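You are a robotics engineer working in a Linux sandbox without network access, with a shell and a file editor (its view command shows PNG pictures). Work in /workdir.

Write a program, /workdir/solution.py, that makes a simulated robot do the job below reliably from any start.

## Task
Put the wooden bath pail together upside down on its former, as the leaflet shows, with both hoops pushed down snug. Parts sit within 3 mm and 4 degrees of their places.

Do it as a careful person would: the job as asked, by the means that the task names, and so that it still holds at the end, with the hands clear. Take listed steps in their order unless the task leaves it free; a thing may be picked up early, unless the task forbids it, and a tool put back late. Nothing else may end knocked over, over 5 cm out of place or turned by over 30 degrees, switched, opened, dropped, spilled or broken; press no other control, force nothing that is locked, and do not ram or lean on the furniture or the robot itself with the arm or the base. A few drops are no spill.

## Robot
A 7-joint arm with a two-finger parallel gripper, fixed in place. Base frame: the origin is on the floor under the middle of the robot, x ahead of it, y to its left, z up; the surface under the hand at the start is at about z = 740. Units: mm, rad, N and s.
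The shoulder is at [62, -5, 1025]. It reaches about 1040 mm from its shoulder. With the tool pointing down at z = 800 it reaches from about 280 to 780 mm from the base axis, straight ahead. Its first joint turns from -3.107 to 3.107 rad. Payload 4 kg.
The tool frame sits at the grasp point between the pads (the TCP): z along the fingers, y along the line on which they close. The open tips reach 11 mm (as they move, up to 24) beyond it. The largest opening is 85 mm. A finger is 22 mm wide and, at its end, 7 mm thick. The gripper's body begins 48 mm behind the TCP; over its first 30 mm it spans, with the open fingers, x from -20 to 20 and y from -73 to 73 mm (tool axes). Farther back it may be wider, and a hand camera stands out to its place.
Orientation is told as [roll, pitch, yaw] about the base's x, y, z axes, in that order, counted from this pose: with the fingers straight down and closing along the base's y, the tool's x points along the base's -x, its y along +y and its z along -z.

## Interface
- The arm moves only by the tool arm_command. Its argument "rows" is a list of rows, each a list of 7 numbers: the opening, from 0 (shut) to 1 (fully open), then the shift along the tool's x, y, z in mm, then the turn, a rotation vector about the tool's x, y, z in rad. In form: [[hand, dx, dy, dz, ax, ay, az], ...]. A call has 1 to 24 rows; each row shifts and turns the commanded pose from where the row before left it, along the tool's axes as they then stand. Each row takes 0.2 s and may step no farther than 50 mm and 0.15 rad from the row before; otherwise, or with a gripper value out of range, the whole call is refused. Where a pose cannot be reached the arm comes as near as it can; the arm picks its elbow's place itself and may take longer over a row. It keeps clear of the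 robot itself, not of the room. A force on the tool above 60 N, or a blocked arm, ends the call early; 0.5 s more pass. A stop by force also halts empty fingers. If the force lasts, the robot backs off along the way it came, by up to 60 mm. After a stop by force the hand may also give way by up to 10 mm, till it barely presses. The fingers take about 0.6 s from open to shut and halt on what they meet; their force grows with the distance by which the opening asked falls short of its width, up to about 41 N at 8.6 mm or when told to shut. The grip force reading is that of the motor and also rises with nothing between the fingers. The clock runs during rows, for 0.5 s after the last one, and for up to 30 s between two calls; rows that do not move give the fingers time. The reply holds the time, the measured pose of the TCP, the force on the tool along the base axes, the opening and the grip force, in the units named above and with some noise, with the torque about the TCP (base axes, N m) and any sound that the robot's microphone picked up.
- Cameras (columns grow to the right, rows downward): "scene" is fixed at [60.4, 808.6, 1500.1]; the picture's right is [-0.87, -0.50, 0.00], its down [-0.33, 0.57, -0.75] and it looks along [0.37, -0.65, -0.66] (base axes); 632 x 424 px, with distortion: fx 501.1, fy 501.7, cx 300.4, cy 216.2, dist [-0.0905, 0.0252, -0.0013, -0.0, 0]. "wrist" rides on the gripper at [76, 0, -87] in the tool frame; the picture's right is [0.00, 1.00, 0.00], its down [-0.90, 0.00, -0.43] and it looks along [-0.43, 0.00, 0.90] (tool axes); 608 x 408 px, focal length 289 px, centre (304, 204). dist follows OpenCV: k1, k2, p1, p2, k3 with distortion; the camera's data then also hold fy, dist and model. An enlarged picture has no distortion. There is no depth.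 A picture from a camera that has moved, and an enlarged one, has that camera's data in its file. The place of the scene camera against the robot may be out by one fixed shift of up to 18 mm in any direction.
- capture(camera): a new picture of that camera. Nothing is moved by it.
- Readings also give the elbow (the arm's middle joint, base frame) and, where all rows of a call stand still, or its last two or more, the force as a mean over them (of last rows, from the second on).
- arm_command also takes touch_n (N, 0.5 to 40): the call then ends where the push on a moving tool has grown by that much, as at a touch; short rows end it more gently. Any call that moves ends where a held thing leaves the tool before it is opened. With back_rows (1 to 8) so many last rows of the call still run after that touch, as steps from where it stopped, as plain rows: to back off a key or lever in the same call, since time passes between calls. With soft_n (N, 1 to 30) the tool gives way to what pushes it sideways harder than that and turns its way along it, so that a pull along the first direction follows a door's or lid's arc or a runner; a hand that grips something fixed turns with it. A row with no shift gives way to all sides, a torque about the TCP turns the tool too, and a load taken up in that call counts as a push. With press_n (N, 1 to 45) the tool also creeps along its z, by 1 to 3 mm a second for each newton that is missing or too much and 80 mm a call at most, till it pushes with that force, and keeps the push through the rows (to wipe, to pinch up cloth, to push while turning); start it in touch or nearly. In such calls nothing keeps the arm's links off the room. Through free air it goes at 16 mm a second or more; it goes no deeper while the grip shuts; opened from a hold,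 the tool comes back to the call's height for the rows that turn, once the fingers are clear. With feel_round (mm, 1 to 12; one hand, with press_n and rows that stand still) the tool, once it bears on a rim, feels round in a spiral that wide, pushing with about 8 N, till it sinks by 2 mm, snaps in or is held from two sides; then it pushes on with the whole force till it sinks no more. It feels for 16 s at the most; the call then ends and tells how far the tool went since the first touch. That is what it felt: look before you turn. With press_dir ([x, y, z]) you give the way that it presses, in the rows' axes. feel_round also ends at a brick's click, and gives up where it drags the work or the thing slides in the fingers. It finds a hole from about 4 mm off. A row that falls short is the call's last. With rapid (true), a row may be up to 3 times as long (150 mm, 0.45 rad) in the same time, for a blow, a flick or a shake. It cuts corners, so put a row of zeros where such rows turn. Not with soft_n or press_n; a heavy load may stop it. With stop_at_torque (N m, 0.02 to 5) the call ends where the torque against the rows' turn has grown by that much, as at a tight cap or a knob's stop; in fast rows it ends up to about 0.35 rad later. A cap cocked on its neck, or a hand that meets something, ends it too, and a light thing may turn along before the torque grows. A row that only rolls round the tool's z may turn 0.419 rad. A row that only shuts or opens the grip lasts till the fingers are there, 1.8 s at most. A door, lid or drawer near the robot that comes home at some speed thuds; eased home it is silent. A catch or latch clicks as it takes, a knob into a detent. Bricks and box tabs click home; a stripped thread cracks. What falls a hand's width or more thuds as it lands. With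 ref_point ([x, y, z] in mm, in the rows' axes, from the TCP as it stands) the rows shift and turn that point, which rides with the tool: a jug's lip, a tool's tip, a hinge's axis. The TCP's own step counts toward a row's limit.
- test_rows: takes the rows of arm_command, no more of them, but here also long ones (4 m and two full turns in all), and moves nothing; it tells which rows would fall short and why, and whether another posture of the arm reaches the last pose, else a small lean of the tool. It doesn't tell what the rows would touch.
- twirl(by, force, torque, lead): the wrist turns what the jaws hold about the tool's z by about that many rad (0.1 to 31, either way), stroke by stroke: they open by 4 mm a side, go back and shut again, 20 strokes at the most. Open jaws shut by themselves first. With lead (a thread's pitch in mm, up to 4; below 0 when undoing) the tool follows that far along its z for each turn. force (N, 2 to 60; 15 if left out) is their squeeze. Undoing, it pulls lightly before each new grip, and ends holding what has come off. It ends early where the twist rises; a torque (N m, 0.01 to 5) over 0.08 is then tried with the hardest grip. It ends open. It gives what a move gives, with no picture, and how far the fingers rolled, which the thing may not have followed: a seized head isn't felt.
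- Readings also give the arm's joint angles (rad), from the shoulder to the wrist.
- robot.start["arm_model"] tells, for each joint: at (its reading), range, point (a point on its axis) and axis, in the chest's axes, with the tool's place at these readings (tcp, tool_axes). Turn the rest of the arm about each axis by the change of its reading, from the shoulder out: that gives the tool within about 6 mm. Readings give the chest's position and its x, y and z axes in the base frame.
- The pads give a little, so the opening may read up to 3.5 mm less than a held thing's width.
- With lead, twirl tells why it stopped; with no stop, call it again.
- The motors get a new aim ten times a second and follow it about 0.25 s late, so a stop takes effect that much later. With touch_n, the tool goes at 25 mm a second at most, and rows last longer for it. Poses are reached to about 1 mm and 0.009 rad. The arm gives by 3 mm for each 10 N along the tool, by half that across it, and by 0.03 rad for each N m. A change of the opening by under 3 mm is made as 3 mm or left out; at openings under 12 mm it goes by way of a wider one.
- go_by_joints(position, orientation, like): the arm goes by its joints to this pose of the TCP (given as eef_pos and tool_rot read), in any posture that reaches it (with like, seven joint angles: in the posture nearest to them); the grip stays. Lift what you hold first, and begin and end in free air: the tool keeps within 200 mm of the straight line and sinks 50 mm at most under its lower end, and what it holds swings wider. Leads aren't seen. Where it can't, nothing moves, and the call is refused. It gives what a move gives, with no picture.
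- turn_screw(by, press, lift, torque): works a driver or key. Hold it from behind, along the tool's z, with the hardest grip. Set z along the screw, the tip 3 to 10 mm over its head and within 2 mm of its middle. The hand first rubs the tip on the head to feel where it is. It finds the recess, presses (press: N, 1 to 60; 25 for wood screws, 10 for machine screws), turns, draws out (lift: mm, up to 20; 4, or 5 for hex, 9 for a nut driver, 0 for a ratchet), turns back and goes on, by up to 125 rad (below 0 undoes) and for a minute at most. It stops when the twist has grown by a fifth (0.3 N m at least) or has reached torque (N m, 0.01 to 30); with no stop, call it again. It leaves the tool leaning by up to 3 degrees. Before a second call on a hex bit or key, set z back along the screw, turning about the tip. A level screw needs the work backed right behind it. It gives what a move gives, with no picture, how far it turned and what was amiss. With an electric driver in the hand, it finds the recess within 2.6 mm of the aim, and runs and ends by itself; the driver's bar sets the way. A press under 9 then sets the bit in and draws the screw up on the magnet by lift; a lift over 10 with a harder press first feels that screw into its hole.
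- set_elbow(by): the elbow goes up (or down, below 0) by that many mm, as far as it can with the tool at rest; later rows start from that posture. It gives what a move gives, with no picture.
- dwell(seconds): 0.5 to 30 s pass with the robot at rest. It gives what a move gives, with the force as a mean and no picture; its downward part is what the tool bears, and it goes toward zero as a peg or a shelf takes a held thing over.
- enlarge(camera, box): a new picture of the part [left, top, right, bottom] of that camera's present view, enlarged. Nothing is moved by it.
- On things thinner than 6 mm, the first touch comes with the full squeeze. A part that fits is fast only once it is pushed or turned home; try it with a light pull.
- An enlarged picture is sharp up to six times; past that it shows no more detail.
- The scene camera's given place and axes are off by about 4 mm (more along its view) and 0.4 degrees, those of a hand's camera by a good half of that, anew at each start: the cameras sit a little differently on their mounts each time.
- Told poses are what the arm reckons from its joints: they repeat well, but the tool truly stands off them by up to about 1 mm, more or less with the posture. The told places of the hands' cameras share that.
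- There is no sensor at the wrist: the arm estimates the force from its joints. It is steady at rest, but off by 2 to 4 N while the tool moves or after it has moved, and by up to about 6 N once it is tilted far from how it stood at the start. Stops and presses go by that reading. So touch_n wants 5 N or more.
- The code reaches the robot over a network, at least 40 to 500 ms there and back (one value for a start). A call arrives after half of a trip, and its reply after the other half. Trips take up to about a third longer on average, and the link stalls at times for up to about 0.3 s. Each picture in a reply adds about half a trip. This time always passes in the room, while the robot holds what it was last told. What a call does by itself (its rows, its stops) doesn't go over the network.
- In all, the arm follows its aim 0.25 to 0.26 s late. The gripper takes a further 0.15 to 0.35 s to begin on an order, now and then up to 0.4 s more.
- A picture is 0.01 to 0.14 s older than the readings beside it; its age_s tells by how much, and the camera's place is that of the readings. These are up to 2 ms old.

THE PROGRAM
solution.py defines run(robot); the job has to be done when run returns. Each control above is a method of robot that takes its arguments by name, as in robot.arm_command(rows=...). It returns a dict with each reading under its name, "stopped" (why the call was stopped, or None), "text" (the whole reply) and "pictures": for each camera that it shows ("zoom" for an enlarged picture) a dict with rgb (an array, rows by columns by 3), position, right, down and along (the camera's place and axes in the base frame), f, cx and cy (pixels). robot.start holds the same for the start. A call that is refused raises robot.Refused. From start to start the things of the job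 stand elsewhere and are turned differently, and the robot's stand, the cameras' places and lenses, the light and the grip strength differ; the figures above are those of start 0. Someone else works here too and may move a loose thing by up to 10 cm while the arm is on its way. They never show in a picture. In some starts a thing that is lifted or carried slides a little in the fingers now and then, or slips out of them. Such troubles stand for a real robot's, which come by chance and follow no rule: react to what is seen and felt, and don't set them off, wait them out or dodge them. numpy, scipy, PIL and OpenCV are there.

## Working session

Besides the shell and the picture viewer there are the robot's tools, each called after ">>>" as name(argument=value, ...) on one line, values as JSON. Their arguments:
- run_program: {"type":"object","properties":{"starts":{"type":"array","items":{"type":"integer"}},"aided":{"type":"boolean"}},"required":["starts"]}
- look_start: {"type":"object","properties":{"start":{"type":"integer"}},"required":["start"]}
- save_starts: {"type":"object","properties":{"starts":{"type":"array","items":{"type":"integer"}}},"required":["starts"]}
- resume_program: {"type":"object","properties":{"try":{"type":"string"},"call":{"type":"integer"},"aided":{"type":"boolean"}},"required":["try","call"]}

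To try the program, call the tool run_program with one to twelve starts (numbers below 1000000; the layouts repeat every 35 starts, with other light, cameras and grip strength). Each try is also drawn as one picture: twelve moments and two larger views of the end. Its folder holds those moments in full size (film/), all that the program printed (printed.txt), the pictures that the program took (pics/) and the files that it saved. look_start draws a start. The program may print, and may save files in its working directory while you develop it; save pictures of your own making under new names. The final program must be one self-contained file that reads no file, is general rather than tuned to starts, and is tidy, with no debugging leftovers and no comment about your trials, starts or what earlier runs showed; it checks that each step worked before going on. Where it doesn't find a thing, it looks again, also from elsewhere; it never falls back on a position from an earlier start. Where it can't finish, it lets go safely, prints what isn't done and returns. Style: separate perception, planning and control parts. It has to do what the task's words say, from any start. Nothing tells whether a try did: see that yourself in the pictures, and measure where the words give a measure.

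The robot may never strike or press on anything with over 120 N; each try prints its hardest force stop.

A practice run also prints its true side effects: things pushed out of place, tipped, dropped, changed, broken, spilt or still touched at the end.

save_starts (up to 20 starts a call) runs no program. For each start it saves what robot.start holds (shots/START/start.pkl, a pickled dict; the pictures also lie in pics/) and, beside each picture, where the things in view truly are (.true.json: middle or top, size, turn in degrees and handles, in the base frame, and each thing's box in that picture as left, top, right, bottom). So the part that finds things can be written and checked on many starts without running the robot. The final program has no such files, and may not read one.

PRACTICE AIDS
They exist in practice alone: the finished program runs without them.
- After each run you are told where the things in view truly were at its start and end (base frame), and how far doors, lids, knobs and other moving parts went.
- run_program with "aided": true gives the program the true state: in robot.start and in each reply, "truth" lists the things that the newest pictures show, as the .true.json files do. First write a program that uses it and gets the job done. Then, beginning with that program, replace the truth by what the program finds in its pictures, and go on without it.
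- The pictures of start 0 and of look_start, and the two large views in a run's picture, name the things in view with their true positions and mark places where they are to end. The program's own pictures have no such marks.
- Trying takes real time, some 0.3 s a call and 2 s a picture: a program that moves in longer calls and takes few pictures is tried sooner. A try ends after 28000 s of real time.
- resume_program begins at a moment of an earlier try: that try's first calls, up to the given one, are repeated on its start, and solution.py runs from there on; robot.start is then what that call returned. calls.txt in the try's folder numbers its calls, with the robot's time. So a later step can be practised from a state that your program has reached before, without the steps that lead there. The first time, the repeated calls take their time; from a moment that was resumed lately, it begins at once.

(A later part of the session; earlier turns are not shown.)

```bash
cd /workdir && wc -l src/*.py && cat src/a_base.py src/b_kit.py src/c_see.py
```

```text
  250 src/a_base.py
   75 src/b_kit.py
  182 src/c_see.py
  278 src/d_find.py
  107 src/e_kin.py
  366 src/f_plan.py
  240 src/g_arm.py
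  412 src/h_job.py
 1910 total
"""Puts the wooden bath pail together upside down on its former.

The order is the leaflet's: the bottom goes on the former, ten staves go round it one beside
the other, then the thin hoop and the broad hoop are laid over them and pushed down.
Staves that lie about are first stood up in the rack. Units are mm, rad, N and s.
"""
from contextlib import suppress
from dataclasses import dataclass
from functools import cached_property, lru_cache
from itertools import combinations, islice, product

import cv2
import numpy as np
from scipy.ndimage import gaussian_filter1d
from scipy.spatial.transform import Rotation

# =============================================================================================
# Geometry
# =============================================================================================

X, Y, Z = np.eye(3)
deg = np.radians


def unit(v):
    v = np.asarray(v, float)
    return v / np.maximum(np.linalg.norm(v, axis=-1, keepdims=True), 1e-12)


def rot(vector):
    return Rotation.from_rotvec(vector).as_matrix()


def rotvec(matrix):
    return Rotation.from_matrix(matrix).as_rotvec()


def heading(angle):
    """Level unit vectors at these angles from the base's x."""
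    angle = np.asarray(angle, float)
    return np.stack([np.cos(angle), np.sin(angle), np.zeros_like(angle)], -1)


def bearing(v):
    return np.arctan2(v[..., 1], v[..., 0])


def wrap(angle):
    return (angle + np.pi) % (2 * np.pi) - np.pi


def angle_between(a, b):
    return np.arccos(np.clip(np.sum(unit(a) * unit(b), -1), -1, 1))


class Pose:
    """A rigid placement: origin p and axes R (columns)."""

    def __init__(self, p=(0, 0, 0), R=None):
        self.p = np.array(p, float)
        self.R = np.eye(3) if R is None else np.array(R, float)

    @staticmethod
    def from_axes(p, y, z):
        """The pose with this z axis, and its y axis as near to y as can be."""
        z = unit(z)
        x = unit(np.cross(y, z))
        return Pose(p, np.column_stack([x, np.cross(z, x), z]))

    def __matmul__(self, other):
        return Pose(self.R @ other.p + self.p, self.R @ other.R)

    def inv(self):
        return Pose(-self.R.T @ self.p, self.R.T)

    def apply(self, points):
        return np.asarray(points, float) @ self.R.T + self.p

    def local(self, points):
        return (np.asarray(points, float) - self.p) @ self.R

    def shifted(self, v):
        return Pose(self.p + v, self.R)

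    def turned(self, vector, about=None):
        about = self.p if about is None else np.asarray(about, float)
        turn = rot(vector)
        return Pose(about + turn @ (self.p - about), turn @ self.R)

    def towards(self, other, share):
        turn = rotvec(other.R @ self.R.T)
        return Pose(self.p + share * (other.p - self.p), rot(share * turn) @ self.R)

    def gap(self, other):
        """Distance and angle to the other pose."""
        return np.linalg.norm(other.p - self.p), np.linalg.norm(rotvec(other.R @ self.R.T))

    x = property(lambda self: self.R[:, 0])
    y = property(lambda self: self.R[:, 1])
    z = property(lambda self: self.R[:, 2])


def signed_distance(*gaps):
    """The distance from a body, given how far outside it a point lies in directions at right angles."""
    gaps = np.stack(gaps)
    return np.sqrt((np.maximum(gaps, 0) ** 2).sum(0)) + np.minimum(gaps.max(0), 0)


class Solid:
    """A body into which place() maps the unit cube; faces lists the (axis, side) that bound it."""

    def sample(self, fixed, step, ends, least=4):
        """Cube coordinates about a step apart, with those of the fixed (axis, side) pairs held."""
        ticks = []
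        for length in self.lengths:
            count = max(int(np.ceil(length / step)), 1 if ends else least)
            ticks.append(np.linspace(0, 1, count + 1) if ends else (np.arange(count) + 0.5) / count)
        for axis, side in fixed:
            ticks[axis] = [float(side)]
        return np.stack(np.meshgrid(*ticks), -1).reshape(-1, 3)

    def skin(self, step):
        return np.vstack([self.place(self.sample([face], step, True)) for face in self.faces])

    def edges(self, step, least):
        """For points on the edges: the place, the tangent and the normals of the two faces."""
        found = []
        for one, other in combinations(self.faces, 2):
            if one[0] != other[0]:
                cube = self.sample([one, other], step, False, least)
                points = self.place(cube)
                ways = [unit(self.place(cube + 1e-4 * e) - points) for e in np.eye(3)]
                normals = [(2 * side - 1) * unit(np.cross(ways[axis - 2], ways[axis - 1]))
                           for axis, side in (one, other)]
                found.append(np.stack([points, ways[3 - one[0] - other[0]], *normals], 1))
        return np.vstack(found)

    @cached_property
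    def bounds(self):
        points = self.skin(max(self.lengths) / 40)
        return points.min(0), points.max(0)

    def crossed(self, starts, ways):
        """Which of these rays go through the body."""
        walls = (np.array(self.bounds)[:, None] - starts) / np.where(np.abs(ways) < 1e-9, 1e-9, ways)
        enter, leave = np.maximum(walls.min(0).max(1), 1.5), walls.max(0).min(1)
        hit = leave > enter
        if hit.any():
            along = np.linspace(enter[hit], leave[hit], 22)[1:-1, :, None]
            hit[hit] = (self.distance(starts[hit] + along * ways[hit]) < -0.1).any(0)
        return hit


class Box(Solid):
    faces = list(product(range(3), (0, 1)))

    def __init__(self, x, y, z):
        self.low, self.high = np.sort(np.array([x, y, z], float)).T
        self.lengths = self.high - self.low

    def place(self, cube):
        return self.low + cube * self.lengths

    def distance(self, points):
        return signed_distance(*np.moveaxis(np.maximum(self.low - points, points - self.high), -1, 0))


class Round(Solid):
    """A cone, a conical ring or a sector of one; radii are given at its lower and upper end."""

    def __init__(self, z, outer, inner=(0, 0), half_angle=np.pi, axis_x=0.0):
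        self.z, self.outer, self.inner = z, outer, inner
        self.half_angle, self.axis = half_angle, axis_x * X
        self.lengths = outer[0] - inner[0], 2 * half_angle * outer[0], z[1] - z[0]
        self.faces = [(0, 1), (2, 0), (2, 1)]
        if any(inner):
            self.faces.append((0, 0))
        if half_angle < np.pi:
            self.faces += [(1, 0), (1, 1)]

    def radii(self, share):
        return [low + share * (high - low) for low, high in (self.inner, self.outer)]

    def place(self, cube):
        across, around, up = cube.T
        inner, outer = self.radii(up)
        radius, z = inner + across * (outer - inner), self.z[0] + up * self.lengths[2]
        return self.axis + radius[:, None] * heading((2 * around - 1) * self.half_angle) + z[:, None] * Z

    def distance(self, points):
        x, y, z = np.moveaxis(points - self.axis, -1, 0)
        inner, outer = self.radii(np.clip((z - self.z[0]) / self.lengths[2], 0, 1))
        radius = np.hypot(x, y)
        gaps = [np.maximum(inner - radius, radius - outer) if any(self.inner) else radius - outer,
                np.maximum(self.z[0] - z, z - self.z[1])]
        if self.half_angle < np.pi:
            gaps.append(np.abs(y) * np.cos(self.half_angle) - x * np.sin(self.half_angle))
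        return signed_distance(*gaps)


class Shape:
    """The solids that make up a kind of thing. Edges lower than foot are not looked for; the others
    are looked for at points a step apart, and at no fewer than least."""

    def __init__(self, name, solids, step=5.0, foot=-np.inf, least=4):
        self.name, self.solids, self.step, self.foot, self.least = name, solids, step, foot, least

    @cached_property
    def edges(self):
        edges = np.vstack([solid.edges(self.step, self.least) for solid in self.solids])
        return edges[edges[:, 0, 2] > self.foot]

    @cached_property
    def skin(self):
        return np.vstack([solid.skin(self.step) for solid in self.solids])

    @cached_property
    def core(self):
        return np.vstack([solid.place(solid.sample([(0, 0.5)], self.step, False)) for solid in self.solids])

    @cached_property
    def bounds(self):
        corners = np.vstack([solid.bounds for solid in self.solids])
        return corners.min(0), corners.max(0)


@dataclass(eq=False)
class Thing:
    """A shape at a place; support is the share of its edges that the pictures bore out."""
    shape: Shape
    pose: Pose
    support: float = 0.0

    def at(self, pose):
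        return Thing(self.shape, pose, self.support)

    def distance(self, points, limit=25.0):
        """Signed distances of the points, cut off at the limit."""
        local = self.pose.local(points)
        result = np.full(local.shape[:-1], limit)
        low, high = self.shape.bounds
        near = ((local > low - limit) & (local < high + limit)).all(-1)
        if near.any():
            result[near] = np.min([solid.distance(local[near]) for solid in self.shape.solids], 0)
        return np.minimum(result, limit)

    def hides(self, points, eye):
        starts = self.pose.local(points)
        ways = unit(self.pose.local(eye) - starts)
        return np.any([solid.crossed(starts, ways) for solid in self.shape.solids], 0)


# =============================================================================================
# The kit of parts and the robot's hand
# =============================================================================================

TABLE_Z = 740.0
BOARD = 6.0                     # thickness of the boards that the parts lie on
SLOPE = np.tan(deg(5))          # of the former, the staves and the hoops
STAVES = 10
PITCH = 2 * np.pi / STAVES

# The former's origin is in the middle of it, level with the floor of the groove for the staves.
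FORMER_TOP, FORMER_FOOT = 80.0, 18.0
FORMER = Shape("former", [Round((0, FORMER_TOP), (80.35, 73.35)),
                          Round((-FORMER_FOOT, 5), (104.9, 104.9), (92.6, 92.6)),
                          Round((-FORMER_FOOT, 0), (93, 93))], step=7, foot=2)
BOTTOM_RADIUS = 73.2
BOTTOM = Shape("bottom", [Round((0, 10), (BOTTOM_RADIUS, 72.3))], step=6)
PEDESTAL_RADIUS, PEDESTAL_HEIGHT = 42.5, 40.0
PEDESTAL = Shape("pedestal", [Round((-PEDESTAL_HEIGHT, 0), (PEDESTAL_RADIUS, PEDESTAL_RADIUS))])

# A stave's x points out of the pail and its z to the narrow end; the pail's axis is at -STAVE_RADIUS.
STAVE_RADIUS = 79.3
STAVE_WALL = Round((-50, 50), (89.9, 81.15), (80.9, 72.15), deg(17.8), -STAVE_RADIUS)
STAVE = Shape("stave", [STAVE_WALL], step=4.6)
ALONG_STAVE, OUT_OF_STAVE = unit([-SLOPE, 0, 1]), unit([1, 0, SLOPE])

# A hoop's origin is level with its lower edge. HOOP_SEATS holds that edge's height on the former when snug.
THIN_HOOP = Shape("thin hoop", [Round((0, 12), (91.0, 88.7), (87.35, 86.3))], step=6, foot=5)
BROAD_HOOP = Shape("broad hoop", [Round((0, 20), (87.0, 84.0), (83.35, 81.6))], step=6, foot=5)
HOOP_SEATS = {THIN_HOOP: 19.5, BROAD_HOOP: 63.5}
PAIL_RADIUS = 88.9              # at the foot of the staves, when a hoop has drawn them together

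# The rack's origin is in the middle of its board's upper face. Staves lean on the tall rails.
TALL_RAILS, RAIL_WIDTH, RAIL_HEIGHT = (-128.0, -68.0), 8.0, 30.0
RACK = Shape("rack", [Box((-160, 160), (-165, 165), (-BOARD, 0))]
             + [Box((-157.5, 157.5), (y + off - RAIL_WIDTH / 2, y + off + RAIL_WIDTH / 2), (0, height))
                for y in TALL_RAILS for off, height in ((0, RAIL_HEIGHT), (-24.7, 12))], step=14, foot=-1)

RACK_PLACES = [Pose((x, y - 8.8, 50), rot(-np.pi / 2 * Z)) for y in TALL_RAILS for x in 63.0 * np.arange(-2, 3)]
TRAY = Shape("hoop board", [Box((-135, 135), (-165, 165), (-BOARD, 0))], step=14, foot=-1)

# The room behind the former, where the leaflet stands, is kept out of. Its origin is the former's.
BACKGROUND = Shape("background", [Box((225 + 22 * k, 700), (-330, 330), (-18, 25 + 50 * k)) for k in range(6)], step=50)

TOOL_DOWN = np.diag([-1.0, 1.0, -1.0])
MAX_OPENING = 85.0
PAD_HALF_WIDTH = 11.0


def tip_reach(width):
    """How far the fingertips stand beyond the TCP at this opening."""
    return np.sqrt(57.5 ** 2 - (width / 2 - 5.5) ** 2) - 33.0


@lru_cache(maxsize=None)
def fingers(opening):
    """Pads, finger bones and linkage in the tool's frame."""
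    gap, tip = opening / 2, tip_reach(opening)
    parts = [(PAD_HALF_WIDTH, 0, 7, 37.5, 0), (7.5, 7, 14, 40, 6), (19.5, 0, 20, 50, 37), (19.5, 4, 32, 66, 44)]
    boxes = [Box((-x, x), (side * (gap + inner), side * (gap + outer)), (tip - back, tip - front))
             for side in (-1, 1) for x, inner, outer, back, front in parts]
    span = 64 + 6 * opening / MAX_OPENING
    return Shape("fingers", boxes + [Box((-20, 20), (-span, span), (-95, tip - 86)),
                                     Box((-20, 20), (-42, 42), (-95, -50))])


@lru_cache(maxsize=None)
def hand_points(opening):
    """Points all over the fingers, the gripper, its camera and the wrist, in the tool's frame."""
    body = [Round((-135, -85), (40, 40)), Round((-360, -135), (47, 47)), Box((-53, -30), (-17, 17), (-121, -84)),
            Box((64, 98), (-15, 15), (-135, -84)), Box((35, 80), (-45, 45), (-170, -135))]
    return np.vstack([solid.skin(4 if solid.high[2] > 0 else 12) for solid in fingers(opening).solids]
                     + [solid.skin(18) for solid in body])


# =============================================================================================
# Perception: pictures
# =============================================================================================

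class Camera:
    """The wrist camera: where it is told to sit on the tool, and by how much it truly sits otherwise."""

    def __init__(self, picture, tool):
        self.told = tool.inv() @ self.told_pose(picture)
        self.error = Pose()
        self.focal, self.centre = picture["f"], np.array([picture["cx"], picture["cy"]])
        self.size = np.array(picture["rgb"].shape[1::-1])

    @staticmethod
    def told_pose(picture):
        return Pose.from_axes(picture["position"], picture["down"], picture["along"])

    @property
    def sight(self):
        """The line, in the tool's axes, to the middle of what the fingers leave free of the picture."""
        return self.told.R @ unit([0, -0.12, 1])

    def aimed(self, R, target, distance):
        """The tool pose with these axes that has the target on that line."""
        return Pose(target - R @ (self.told.p + distance * self.sight), R)

    def box_around(self, points, tool):
        """The part of the picture to enlarge so as to see these points."""
        local = (tool @ self.told @ self.error).local(points)
        pixels = local[:, :2] / np.maximum(local[:, 2:], 20) * self.focal + self.centre
        low, high = np.clip([pixels.min(0) - 8, pixels.max(0) + 8], 0, self.size)
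        half = self.size / 2 * np.clip(((high - low) / self.size).max(), 0.2, 1)
        middle = np.clip((low + high) / 2, half, self.size - half)
        return [int(round(edge)) for edge in (*(middle - half), *(middle + half))]


class View:
    """One picture of the wrist camera, with the place from which it was taken."""

    def __init__(self, picture, camera, opening):
        self.camera, self.told = camera, Camera.told_pose(picture)
        self.focal, self.centre = picture["f"], np.array([picture["cx"], picture["cy"]]) - 0.5
        self.colour = picture["rgb"].astype(np.float32)
        self.size = np.array(self.colour.shape[1::-1])
        self.tool = self.told @ camera.told.inv()
        self.fingers = Thing(fingers(round(opening)), self.tool)
        self.load = []          # what the fingers held, where it hides other things

    pose = property(lambda self: self.told @ self.camera.error)

    def project(self, points):
        local = self.pose.local(points)
        return local[..., :2] / np.maximum(local[..., 2:], 1) * self.focal + self.centre

    def frames(self, points, border=4):
        pixels = self.project(points)
        return ((pixels > border) & (pixels < self.size - 1 - border)).all(-1)

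    @staticmethod
    def read(image, pixels):
        return cv2.remap(image, pixels.astype(np.float32), None, cv2.INTER_LINEAR, borderMode=cv2.BORDER_REPLICATE)

    def open_part(self, things):
        """1 for the pixels that look past the fingers, their load and these things."""
        mask = np.ones(self.colour.shape[:2], np.float32)
        bodies = [self.tool.apply(list(product(*zip(box.low - 1.5, box.high + 1.5)))) for box in self.fingers.shape.solids]
        for points in bodies + [thing.pose.apply(thing.shape.skin) for thing in (*self.load, *things)]:
            cv2.fillConvexPoly(mask, cv2.convexHull(np.clip(self.project(points), -1e4, 1e4).astype(np.int32)), 0)
        mask[[0, -1]] = mask[:, [0, -1]] = 0
        return mask

    def likeness(self, material):
        """How much each pixel looks like pale wood, dark wood or copper, from 0 to 1."""
        red, green, _ = np.moveaxis(cv2.GaussianBlur(self.colour, (0, 0), 0.8) + 3, 2, 0)
        warmth = np.log(red / green)
        if material == "pale":
            likeness = np.interp(warmth, (-0.08, -0.02, 0.16, 0.26), (0, 1, 1, 0)) * np.interp(green, (125, 180), (0, 1))
        else:
            likeness = np.interp(warmth, (0.45, 0.85) if material == "copper" else (0.08, 0.22), (0, 1))
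        return likeness.astype(np.float32)

    def visible_edges(self, thing, others):
        """Which of the thing's edge points can be seen, and are not run together with another edge."""
        edges = thing.shape.edges
        points = thing.pose.apply(edges[:, 0])
        sight = unit(thing.pose.local(self.pose.p) - edges[:, 0])
        facing = np.sort(np.einsum("nij,nj->ni", edges[:, 2:], sight), 1)
        seen = self.frames(points) & (facing[:, 1] > 0.1) & (np.abs(np.sum(edges[:, 1] * sight, 1)) < 0.97)
        seen &= (facing[:, 0] < 0.03) | (facing[:, 0] > 0.12)
        for other in (self.fingers, thing, *self.load, *others):
            if seen.any():
                seen[seen] = ~other.hides(points[seen], self.pose.p)
        return seen

    def find_edges(self, points, tangents, reach):
        """Looks across each edge point for the edge in the picture, up to about reach mm away.

        Returns how far it lies, in mm; the direction in space along which that is measured;
        how clear the edge is, from 0 to 1; and the pixels per mm."""
        pose = self.pose
        local = pose.local(points)
        pixels, scale = self.project(points), self.focal / local[:, 2]
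        along = unit(self.project(points + 0.1 * tangents) - pixels)
        across = along[:, ::-1] * [1, -1]
        width = np.clip(reach * scale, 1.2, 40)[:, None]
        count = int(2 * (1.6 * width.max() + 3))
        steps = np.arange(-count, count + 1) * 0.5
        line = pixels[:, None] + across[:, None] * steps[:, None]
        profile = sum(self.read(self.colour, line + k * along[:, None]) for k in (-1.6, 0, 1.6)) / 3
        slope = 2 * np.sqrt((gaussian_filter1d(profile, 1.7, 1, order=1) ** 2).mean(2))
        before, peak, after = slope[:, :-2], slope[:, 1:-1], slope[:, 2:]
        clearness = np.where((peak >= before) & (peak > after), peak ** 2 / (peak ** 2 + 7.0 ** 2), 0)
        merit = clearness * peak ** 0.3 * np.exp(-0.5 * (steps[1:-1] / width) ** 2)
        best = np.arange(len(points)), merit.argmax(1)
        bend = np.minimum(before[best] - 2 * peak[best] + after[best], -1e-6)
        offset = steps[1:-1][best[1]] + 0.25 * np.clip((before[best] - after[best]) / bend, -2, 2)
        way = np.column_stack([across, -np.sum(across * local[:, :2], 1) / local[:, 2]]) @ pose.R.T
        return offset / scale, way, clearness[best], scale


# =============================================================================================
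# Perception: fitting known shapes to the edges in pictures
# =============================================================================================

FREE = (30, 30, 30, 0.5, 0.5, 0.5)          # how far a guess may be off: mm along and rad about three axes
FREE_ROUND = (30, 30, 30, 0.3, 0.3, 1e-5)
LEVEL_ROUND = (30, 30, 10, 1e-5, 1e-5, 1e-5)
ON_TOP = (30, 30, 0.05, 1e-5, 1e-5, 0.5)
ON_TOP_ROUND = (30, 30, 0.05, 1e-5, 1e-5, 1e-5)
FAR, NEAR = (7, 5, 3.5, 2.5, 1.5, 1, 0.7), (2.5, 1.5, 1, 0.7)       # mm within which edges are sought, turn by turn


def fit(guess, views, slack=FREE, reaches=FAR, others=(), axes=np.eye(3), calibrate=False):
    """The thing moved to where its edges meet those in the views. slack is counted along the axes
    (columns); others may hide parts of it. With calibrate, the camera's error is fitted as well."""
    thing, camera = guess.at(guess.pose), views[0].camera
    edges = guess.shape.edges
    frame = np.kron(np.eye(2), axes)
    stiffness = np.zeros((12, 12))
    stiffness[:6, :6] = frame / np.square(slack) @ frame.T
    stiffness[6:, 6:] = np.diag(1 / np.square([2.5, 2.5, 3.5, 0.004, 0.004, 0.004]) if calibrate else np.full(6, 1e14))
    for turn, reach in enumerate(reaches):
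        if turn in (0, len(reaches) // 2):
            seen = [view.visible_edges(thing, others) for view in views]
        rows = []
        for view, shown in zip(views, seen):
            if shown.any():
                points = thing.pose.apply(edges[shown, 0])
                offset, way, clearness, scale = view.find_edges(points, edges[shown, 1] @ thing.pose.R.T, reach)
                eye = view.pose
                rows.append(np.column_stack([way, np.cross(points - thing.pose.p, way), -way @ eye.R,
                                             -np.cross(points - eye.p, way) @ eye.R, offset, clearness, scale]))
        if sum(map(len, rows)) < 12:
            return Thing(guess.shape, guess.pose, 0.0)
        rows = np.vstack(rows)
        J, (offset, clearness, scale) = rows[:, :12], rows[:, 12:].T
        moved = np.r_[thing.pose.p - guess.pose.p, rotvec(thing.pose.R @ guess.pose.R.T),
                      calibrate * camera.error.p, calibrate * rotvec(camera.error.R)]
        noise, step = np.hypot(0.3, 0.35 / scale), np.zeros(12)
        for spread in (0.8 * reach, 0.5 * reach, 0.3 * reach, 0.3 * reach):
            weight = 0.15 * clearness / noise ** 2 / (1 + ((offset - J @ step) / np.maximum(noise, spread)) ** 2) ** 1.5
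            step = np.linalg.solve((J.T * weight) @ J + stiffness, (J.T * weight) @ offset - stiffness @ moved)
        thing.pose = thing.pose.turned(step[3:6]).shifted(step[:3])
        if calibrate:
            camera.error = camera.error @ Pose(step[6:9], rot(step[9:]))
    thing.support = float(np.mean(clearness * np.exp(-0.5 * ((offset - J @ step) / (1.4 * noise)) ** 2)))
    return thing


def best_of(things):
    return max(things, key=lambda thing: thing.support)


def polish(thing, views, slack=FREE, others=(), tries=6):
    """Shakes a fit out of wrong pairings of edges by fitting again from places close by."""
    chance = np.random.default_rng(0)
    for _ in range(tries):
        shift, turn = np.split(chance.normal(size=6) * np.minimum(slack, [1.6] * 3 + [0.025] * 3), 2)
        thing = best_of([thing, fit(thing.at(thing.pose.turned(turn).shifted(shift)), views, slack, NEAR, others)])
    return thing
```

```bash
cd /workdir && cat src/d_find.py src/e_kin.py
```

```text
# =============================================================================================
# Perception: finding things
# =============================================================================================

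SURE_STAVE, SURE_ROUND, SURE_BOARD, SURE_HELD = 0.42, 0.45, 0.2, 0.3    # the support from which a fit is believed


class Search:
    """Slides outlines of things over a part of the table, where views show a material outside known things."""

    def __init__(self, views, material, middle, half, step, known=()):
        self.step, self.levels = step, {}
        self.ticks = [m + step * np.arange(-int(h / step), int(h / step) + 1)
                      for m, h in zip(middle, np.broadcast_to(half, 2))]
        masks = [view.open_part(known) for view in views]
        self.images = [(view, np.dstack([view.likeness(material) * mask, mask])) for view, mask in zip(views, masks)]

    def level(self, z, margin):
        """The material's likeness at this height, as the mean of the views."""
        z = 3 * round(z / 3)
        if (z, margin) not in self.levels:
            x, y = (t[0] + self.step * np.arange(-margin, len(t) + margin) for t in self.ticks)
            grid = np.stack(np.meshgrid(x, y, [z], indexing="ij"), -1)[:, :, 0]
            total = sum(view.read(image, view.project(grid)) for view, image in self.images)
            self.levels[z, margin] = total[..., 0] / (total[..., 1] + 0.25)
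        return self.levels[z, margin]

    def run(self, shape, poses, count, apart, inset=3.5, outset=3.5):
        """Guesses of where the shape stands in one of the poses, shifted level; the likeliest first."""
        margin = int((np.linalg.norm(np.abs(shape.bounds).max(0)) + outset) / self.step) + 1
        size = [len(t) for t in self.ticks]
        best, which = np.full(size, -1.0, np.float32), np.zeros(size, int)
        for index, pose in enumerate(poses):
            upward = shape.edges[:, 2:] @ pose.R[2] > 0.45
            outline = np.flatnonzero(upward.sum(1) == 1)
            outline = outline[::len(outline) // (30 if len(poses) > 200 else 120) + 1]
            outward = np.where(upward[outline, :1], shape.edges[outline, 3], shape.edges[outline, 2])
            score = np.zeros(size, np.float32)
            for offset, tally in ((-inset, np.add), (outset, np.subtract)):
                for x, y, z in pose.apply(shape.edges[outline, 0] + offset * outward):
                    i, j = margin + round(x / self.step), margin + round(y / self.step)
                    tally(score, self.level(z, margin)[i:i + size[0], j:j + size[1]], out=score)
            score /= len(outline)
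            which[score > best] = index
            np.maximum(best, score, out=best)
        guesses = []
        while len(guesses) < count and best.max() > 0.05:
            i, j = np.unravel_index(best.argmax(), size)
            x, y = self.ticks[0][i], self.ticks[1][j]
            guesses.append(Thing(shape, poses[which[i, j]].shifted([x, y, 0]), float(best[i, j])))
            best[np.hypot(self.ticks[0][:, None] - x, self.ticks[1] - y) < apart] = -1
        return guesses


def resting(shape, R, z):
    """The pose over the origin in which the shape, turned by R, rests at height z."""
    return Pose(Z * (z - (shape.skin @ R[2]).min()), R)


def overlap(one, other):
    """How deep the one thing would stick in the other."""
    return -other.distance(one.pose.apply(np.vstack([one.shape.skin, one.shape.core])), 1.0).min()


def fits_in(stave, others):
    """Whether the stave sticks neither in the table nor in another thing."""
    return stave.pose.apply(STAVE.skin)[:, 2].min() > TABLE_Z - 3 and all(overlap(stave, other) < 2.9 for other in others)


def find_former(views, middle, half):
    guesses = Search(views, "dark", middle, half, 3).run(FORMER, [resting(FORMER, np.eye(3), TABLE_Z)], 4, 30, 6, 6)
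    return best_of([fit(guess, views, ON_TOP_ROUND) for guess in guesses] + [Thing(FORMER, Pose())])


def find_board(shape, views, middle, half, others):
    """The rack or the hoop board."""
    poses = [resting(shape, rot(Z * yaw), TABLE_Z) for yaw in deg(np.arange(0, 180, 2.5))]
    search = Search(views, "dark", middle, half, 5, others)
    guesses = search.run(Shape("board", shape.solids[:1], step=14), poses, 4, 20, 7, 7)
    return best_of([fit(Thing(shape, guess.pose.turned(Z * quarter)), views, ON_TOP, FAR, others)
                    for guess in guesses for quarter in deg([0, 90, 180, 270])] + [Thing(shape, Pose())])


def fit_round(guess, views, others):
    """The bottom or a hoop, fitted from a rough guess. A hoop counts only if the other one fits worse."""
    thing = fit(fit(guess, views, ON_TOP_ROUND, FAR, others), views, FREE_ROUND, FAR[2:], others)
    if guess.shape not in HOOP_SEATS:
        return polish(thing, views, FREE_ROUND, others, 2)
    thing = polish(thing, views, FREE_ROUND, others, 10)
    rival = next(shape for shape in HOOP_SEATS if shape is not guess.shape)
    around = [other for other in others if other.shape is not rival]
    if fit(Thing(rival, thing.pose), views, (30, 30, 1, 0.02, 0.02, 1e-5), FAR, around).support > thing.support + 0.05:
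        thing.support = 0.0
    return thing


def find_round(shape, views, middle, half, heights, others):
    """The bottom or a hoop, lying level with its foot near one of these heights, or else leaning on something."""
    hoop = shape in HOOP_SEATS
    search = Search(views, "copper" if hoop else "pale", middle, half, 2 if hoop else 3)
    level = [Pose(Z * z) for z in heights]
    leaning = [resting(shape, rot(axis * deg(tilt)), TABLE_Z + BOARD / 2)
               for tilt in (8, 18, 30, 42, 55) for axis in heading(deg(np.arange(0, 360, 20)))]
    found = Thing(shape, Pose())
    for poses in (level, leaning):
        for guess in search.run(shape, poses, 4, 8, *((1.2, 9) if hoop else (5, 5))):
            found = best_of([found, fit_round(guess, views, others)])
        if found.support > SURE_ROUND:
            break
    return found


def find_on_pail(shape, views, former):
    """A hoop round the staves, from the line where copper gives way to wood in views from the side."""
    around, z = heading(deg(np.arange(0, 360, 10))), np.arange(-10, 140, 0.25)
    wall = former.pose.p + around[:, None] * (PAIL_RADIUS - SLOPE * z)[:, None] + z[:, None] * Z
    copper, weight = np.zeros((2, *wall.shape[:2]))
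    for view in views:
        facing = np.clip(np.sum(unit(view.pose.p - wall) * around[:, None], -1) - 0.25, 0, 1)
        facing *= view.read(view.open_part(()), view.project(wall))
        copper += facing * view.read(view.likeness("copper"), view.project(wall))
        weight += facing
    edge = -15 * gaussian_filter1d(copper, 6, 1, order=1)
    height = shape.bounds[1][2]
    tops = HOOP_SEATS[shape] + height + np.arange(-12, 25, 0.25)
    tilts = np.array(list(product(np.arange(-0.15, 0.151, 0.005), repeat=2)))
    lines = tops[:, None, None] - PAIL_RADIUS * tilts @ around[:, :2].T
    scores = edge[np.arange(len(around)), np.searchsorted(z, lines)].sum(2)
    top, tilt = np.unravel_index(scores.argmax(), scores.shape)
    pose = Pose.from_axes(former.pose.p + (tops[top] - height) * Z, Y, (*tilts[tilt], 1))
    return Thing(shape, pose, scores.max() / (weight[:, np.searchsorted(z, tops[top])].sum() + 0.5))


def stave_flips(stave):
    """The stave as it is, turned end for end, turned over, and both; each with the same upper outline."""
    turns = (0 * X, np.pi * OUT_OF_STAVE, np.pi * ALONG_STAVE, np.pi * Y)
    flips = [stave.pose @ Pose().turned(turn, [0.2, 0, 0]) for turn in turns]
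    return [stave.at(pose) for pose in flips]


def guess_staves(views, middle, half, count, others):
    """Rough poses of staves, standing, leaning or lying, that are not among the others."""
    search = Search(views, "pale", middle, half, 2.5, [thing for thing in others if thing.shape in (STAVE, BOTTOM)])

    def poses(leans, lifts, turn=360):
        return [resting(STAVE, rot(Z * yaw) @ rot(Y * deg(lean)), TABLE_Z + BOARD + lift)
                for lean in leans for lift in lifts for yaw in deg(np.arange(0, turn, 6))]

    more = min(count, 4) + 2
    upright = (search.run(STAVE, poses([0], [0, 12]), count + 2, 20)
               + search.run(STAVE, poses([-30, -20, -10, 15, 25, 35], [0]), more, 20))
    lying = (search.run(STAVE, poses([95], [-6, 0, 6, 12], 180), more, 14)
             + search.run(STAVE, poses([48, 60, 72, 84], [0, 8]), more, 14))
    return upright + [flip for guess in lying for flip in stave_flips(guess)]


def sift_staves(guesses, views, count, others):
    """Up to count staves that the views bear out, fitted from the guesses."""
    fits, found = [fit(guess, views, FREE, FAR, others) for guess in guesses], []
    while len(found) < count:
        around = (*found, *others)
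        fits = [stave for stave in fits if fits_in(stave, around)]
        if not fits:
            break
        stave = best_of(fits)
        fits.remove(stave)
        stave = best_of([fit(flip, views, FREE, FAR[1:], around) for flip in stave_flips(stave)])
        stave = polish(stave, views, FREE, around, 3)
        if stave.support < SURE_STAVE:
            break
        if fits_in(stave, around):
            found.append(stave)
            fits = [fit(other, views, FREE, NEAR, (stave, *around)) if 15 < other.pose.gap(stave.pose)[0] < 110 else other
                    for other in fits]
    return found


def find_staves(views, middle, half, count, others, guesses=()):
    """Up to count staves; each one that is found makes the search for the rest easier."""
    found = sift_staves(guesses, views, count, others)
    while len(found) < count:
        around, missing = (*found, *others), count - len(found)
        more = sift_staves(guess_staves(views, middle, half, missing, around), views, missing, around)
        if not more:
            break
        found += more
    return found


def find_in_hand(held, view, others):
    """The held thing as the view shows it; it may have slid or turned between the pads."""
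    axes, tips = view.tool.R, view.tool.apply(17 * Z)
    firm = fit(held, [view], (0.4, 0.3, 0.4, 0.006, 0.006, 0.006), NEAR, others, axes)
    slack = (6, 0.6, 6, 0.04, 0.15, 0.04)
    slid = fit(held, [view], slack, FAR[1:], others, axes)
    if max(firm.support, slid.support) < 0.6:
        slid = best_of([slid] + [fit(held.at(held.pose.turned(view.tool.y * turn, tips).shifted(view.tool.z * out)),
                                     [view], slack, FAR[1:], others, axes)
                                 for turn in (0, -0.12, 0.12, -0.25, 0.25, -0.45, 0.45) for out in (0, 6)])
    return slid if slid.support > firm.support + 0.08 else firm


class World:
    """Where everything is believed to be."""

    def __init__(self):
        self.things = []
        self.phase = -np.pi / 2     # the bearing of the first stave's place from the former's middle

    def all(self, *shapes):
        return [thing for thing in self.things if thing.shape in shapes]

    def one(self, shape):
        return next(iter(self.all(shape)), None)

    def but(self, *things):
        return [thing for thing in self.things if thing not in things]

    def put(self, thing, instead=None):
        """Notes the thing, in place of what was known of it."""
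        self.things = self.but(instead if thing.shape is STAVE else self.one(thing.shape)) + [thing]
        return thing

    def forget(self, *things):
        self.things = self.but(*things)

    def obstacles(self, *but):
        return self.but(*but) + [Thing(BACKGROUND, former.pose) for former in self.all(FORMER)]

    def off_centre(self, thing):
        return (thing.pose.p - self.one(FORMER).pose.p) * [1, 1, 0]

    def radius(self, thing):
        return np.linalg.norm(self.off_centre(thing))

    def height(self, thing):
        return thing.pose.p[2] - self.one(FORMER).pose.p[2]

    def on_former(self, radius, angle, height):
        return Pose(self.one(FORMER).pose.p + radius * heading(angle) + height * Z, rot(Z * angle))

    def shift_former(self, shift):
        """Notes that the former, with all that is on it, stands elsewhere."""
        for thing in [thing for thing in self.things if self.radius(thing) < 90]:
            thing.pose = thing.pose.shifted(shift)

    def in_groove(self):
        """The staves that stand properly in the groove, with their bearings counted in places from the first."""
        places = {}
        for stave in self.all(STAVE):
            angle = bearing(self.off_centre(stave))
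            distance, turn = stave.pose.gap(self.on_former(STAVE_RADIUS + 0.4, angle, 50))
            if distance < 3 and turn < deg(6):
                places[stave] = (angle - self.phase) / PITCH
        return places

    def align(self):
        """Turns the places to where the staves in the groove stand."""
        places = np.array(list(self.in_groove().values()))
        self.phase += np.angle(np.exp(2j * np.pi * places).sum()) / STAVES

    def seated(self):
        """The staves that stand at their places, by the numbers of those."""
        return {round(place) % STAVES: stave for stave, place in self.in_groove().items() if abs(place - round(place)) < 0.1}

    def loose(self):
        seated = self.seated().values()
        return [stave for stave in self.all(STAVE) if stave not in seated]

    def next_place(self):
        """The place of the next stave; in a gap it lies midway between the neighbours."""
        seated = self.seated()
        number = min(set(range(STAVES)) - set(seated))
        beside = [seated.get((number + side) % STAVES) for side in (-1, 1)]
        angle = bearing(sum(unit(self.off_centre(stave)) for stave in beside)) if all(beside) else self.phase + number * PITCH
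        return self.on_former(STAVE_RADIUS, angle, 50)


# =============================================================================================
# Planning: the arm
# =============================================================================================

class Kinematics:
    """The arm's chain from the robot's own model; all methods take many postures at once."""

    def __init__(self, start):
        model = start["arm_model"]
        chest = Pose(start["chest position"], np.array(start["chest axes"]).T)
        self.at = np.array(model["at"])
        self.low, self.high = np.array(model["range"]).T
        self.points = chest.apply(model["point"])
        self.axes = unit(np.array(model["axis"]) @ chest.R.T)
        self.tool = chest @ Pose(model["tcp"], rot(rotvec(np.array(model["tool_axes"]).T)))
        self.cross = np.array([np.cross(np.eye(3), a) for a in self.axes])
        tip, turn, points, _ = self.forward(np.zeros((1, 7)))
        self.upright = turn[0]
        self.shoulder = np.array([*points[0, 0, :2], points[0, 1, 2]])
        self.upper_arm, self.forearm = np.diff(points[0, [1, 3, 5], 2])
        self.hand = tip[0, 2] - points[0, 5, 2]

    def forward(self, q):
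        """Tool positions and axes, and each joint's point and axis."""
        turn = np.tile(np.eye(3), (len(q), 1, 1))
        shift = np.zeros((len(q), 3))
        points, axes = np.empty((2, len(q), 7, 3))
        for j in range(7):
            points[:, j] = turn @ self.points[j] + shift
            axes[:, j] = turn @ self.axes[j]
            a = (q[:, j] - self.at[j])[:, None, None]
            K = self.cross[j]
            turn = turn @ (np.eye(3) + np.sin(a) * K + (1 - np.cos(a)) * (K @ K))
            shift = points[:, j] - turn @ self.points[j]
        return turn @ self.tool.p + shift, turn @ self.tool.R, points, axes

    def drawn_in(self, tool):
        """The pose, shifted level towards the robot as far as the arm's length asks."""
        wrist = tool.p - self.hand * tool.z - self.shoulder
        most = np.sqrt(max((0.99 * (self.upper_arm + self.forearm)) ** 2 - wrist[2] ** 2, 0))
        return tool.shifted(unit(wrist * [1, 1, 0]) * min(most - np.hypot(*wrist[:2]), 0))

    def raised(self, tool, body, floor):
        """The pose, raised till the body is above the floor."""
        lift = floor - tool.apply(body)[:, 2].min()
        return self.drawn_in(tool.shifted(Z * lift)) if lift > 0 else tool

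    def seeds(self, p, R):
        """Elbow-up postures close to the poses, with the wrist's first joint near its middle."""
        wrist = p - self.hand * R[:, :, 2] - self.shoulder
        a, b = self.upper_arm, self.forearm
        reach = np.clip(np.linalg.norm(wrist, axis=1), abs(a - b) + 1, a + b - 1)
        q = np.zeros((len(p), 7))
        q[:, 0] = bearing(wrist)
        q[:, 3] = np.arccos((reach ** 2 - a ** 2 - b ** 2) / (2 * a * b))
        q[:, 1] = (np.arctan2(np.hypot(wrist[:, 0], wrist[:, 1]), wrist[:, 2])
                   - np.arctan2(b * np.sin(q[:, 3]), a + b * np.cos(q[:, 3])))
        arm = Rotation.from_euler("ZY", np.column_stack([q[:, 0], q[:, 1] + q[:, 3]])).as_matrix()
        M = arm.transpose(0, 2, 1) @ R @ self.upright.T
        sign = np.where(M[:, 0, 2] < -1.5 * np.abs(M[:, 1, 2]), -1.0, 1.0)
        q[:, 4] = -np.arctan2(sign * M[:, 1, 2], sign * M[:, 0, 2])
        q[:, 5] = sign * np.arccos(np.clip(M[:, 2, 2], -1, 1))
        q[:, 6] = -np.arctan2(sign * M[:, 2, 1], -sign * M[:, 2, 0])
        return q

    def solve(self, p, R, q, rounds=8):
        """Postures near q that reach the poses, and whether they do so with room to spare."""
        room = np.array([0.2, 0.15, 0.2, 0.16, 0.2, 0.06, 0.15])
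        ease = np.array([1, 1, 0.4, 1, 1, 1, 1])[:, None]
        q = np.clip(q, self.low + room, self.high - room)
        for _ in range(rounds):
            tip, turn, points, axes = self.forward(q)
            error = np.hstack([(p - tip) / 300, rotvec(R @ turn.transpose(0, 2, 1))])
            J = np.concatenate([np.cross(axes, tip[:, None] - points) / 300, axes], 2)
            normal = J.transpose(0, 2, 1) @ (ease * J) + 3e-4 * np.eye(6)
            step = (ease * J @ np.linalg.solve(normal, error[:, :, None]))[:, :, 0]
            step /= np.maximum(1, np.abs(step).max(1, keepdims=True) / 0.4)
            q = np.clip(q + step, self.low + room, self.high - room)
        return q, np.linalg.norm(error, axis=1) < 0.003

    def follow(self, paths):
        """Postures along each of many equally long lists of poses, and which lists can be followed."""
        good = np.ones(len(paths), bool)
        track = []
        for poses in zip(*paths):
            p, R = np.array([a.p for a in poses]), np.array([a.R for a in poses])
            q, reached = self.solve(p, R, track[-1] if track else self.seeds(p, R))
            good &= reached
            track.append(q)
        return np.stack(track, 1), good

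    def swing(self, start, end, joints, end_joints, body, floor):
        """Poses from start to end as the joints turn evenly, raised to keep the body above the floor."""
        share = np.linspace(0, 1, 41)
        p, R, _, _ = self.forward(joints + share[:, None] * (end_joints - joints))
        first, last = (Pose(p[k], R[k]).inv() @ pose for k, pose in ((0, start), (-1, end)))
        poses = [Pose(*model) @ first.towards(last, s) for *model, s in zip(p, R, share)]
        lowest = np.array([pose.apply(body)[:, 2].min() for pose in poses])
        level = np.minimum(floor, np.minimum(lowest[0] + 1000 * share, lowest[-1] + 1000 * (1 - share)))
        return [self.raised(pose, body, height) for pose, height in zip(poses, level - 1e-6)]


def turning_time(joints, others):
    """About how long the arm takes from one posture to the others."""
    return (np.abs(others - joints) * [2.6, 2.6, 1.5, 2.2, 1.4, 1.8, 1.4]).max(-1)
```

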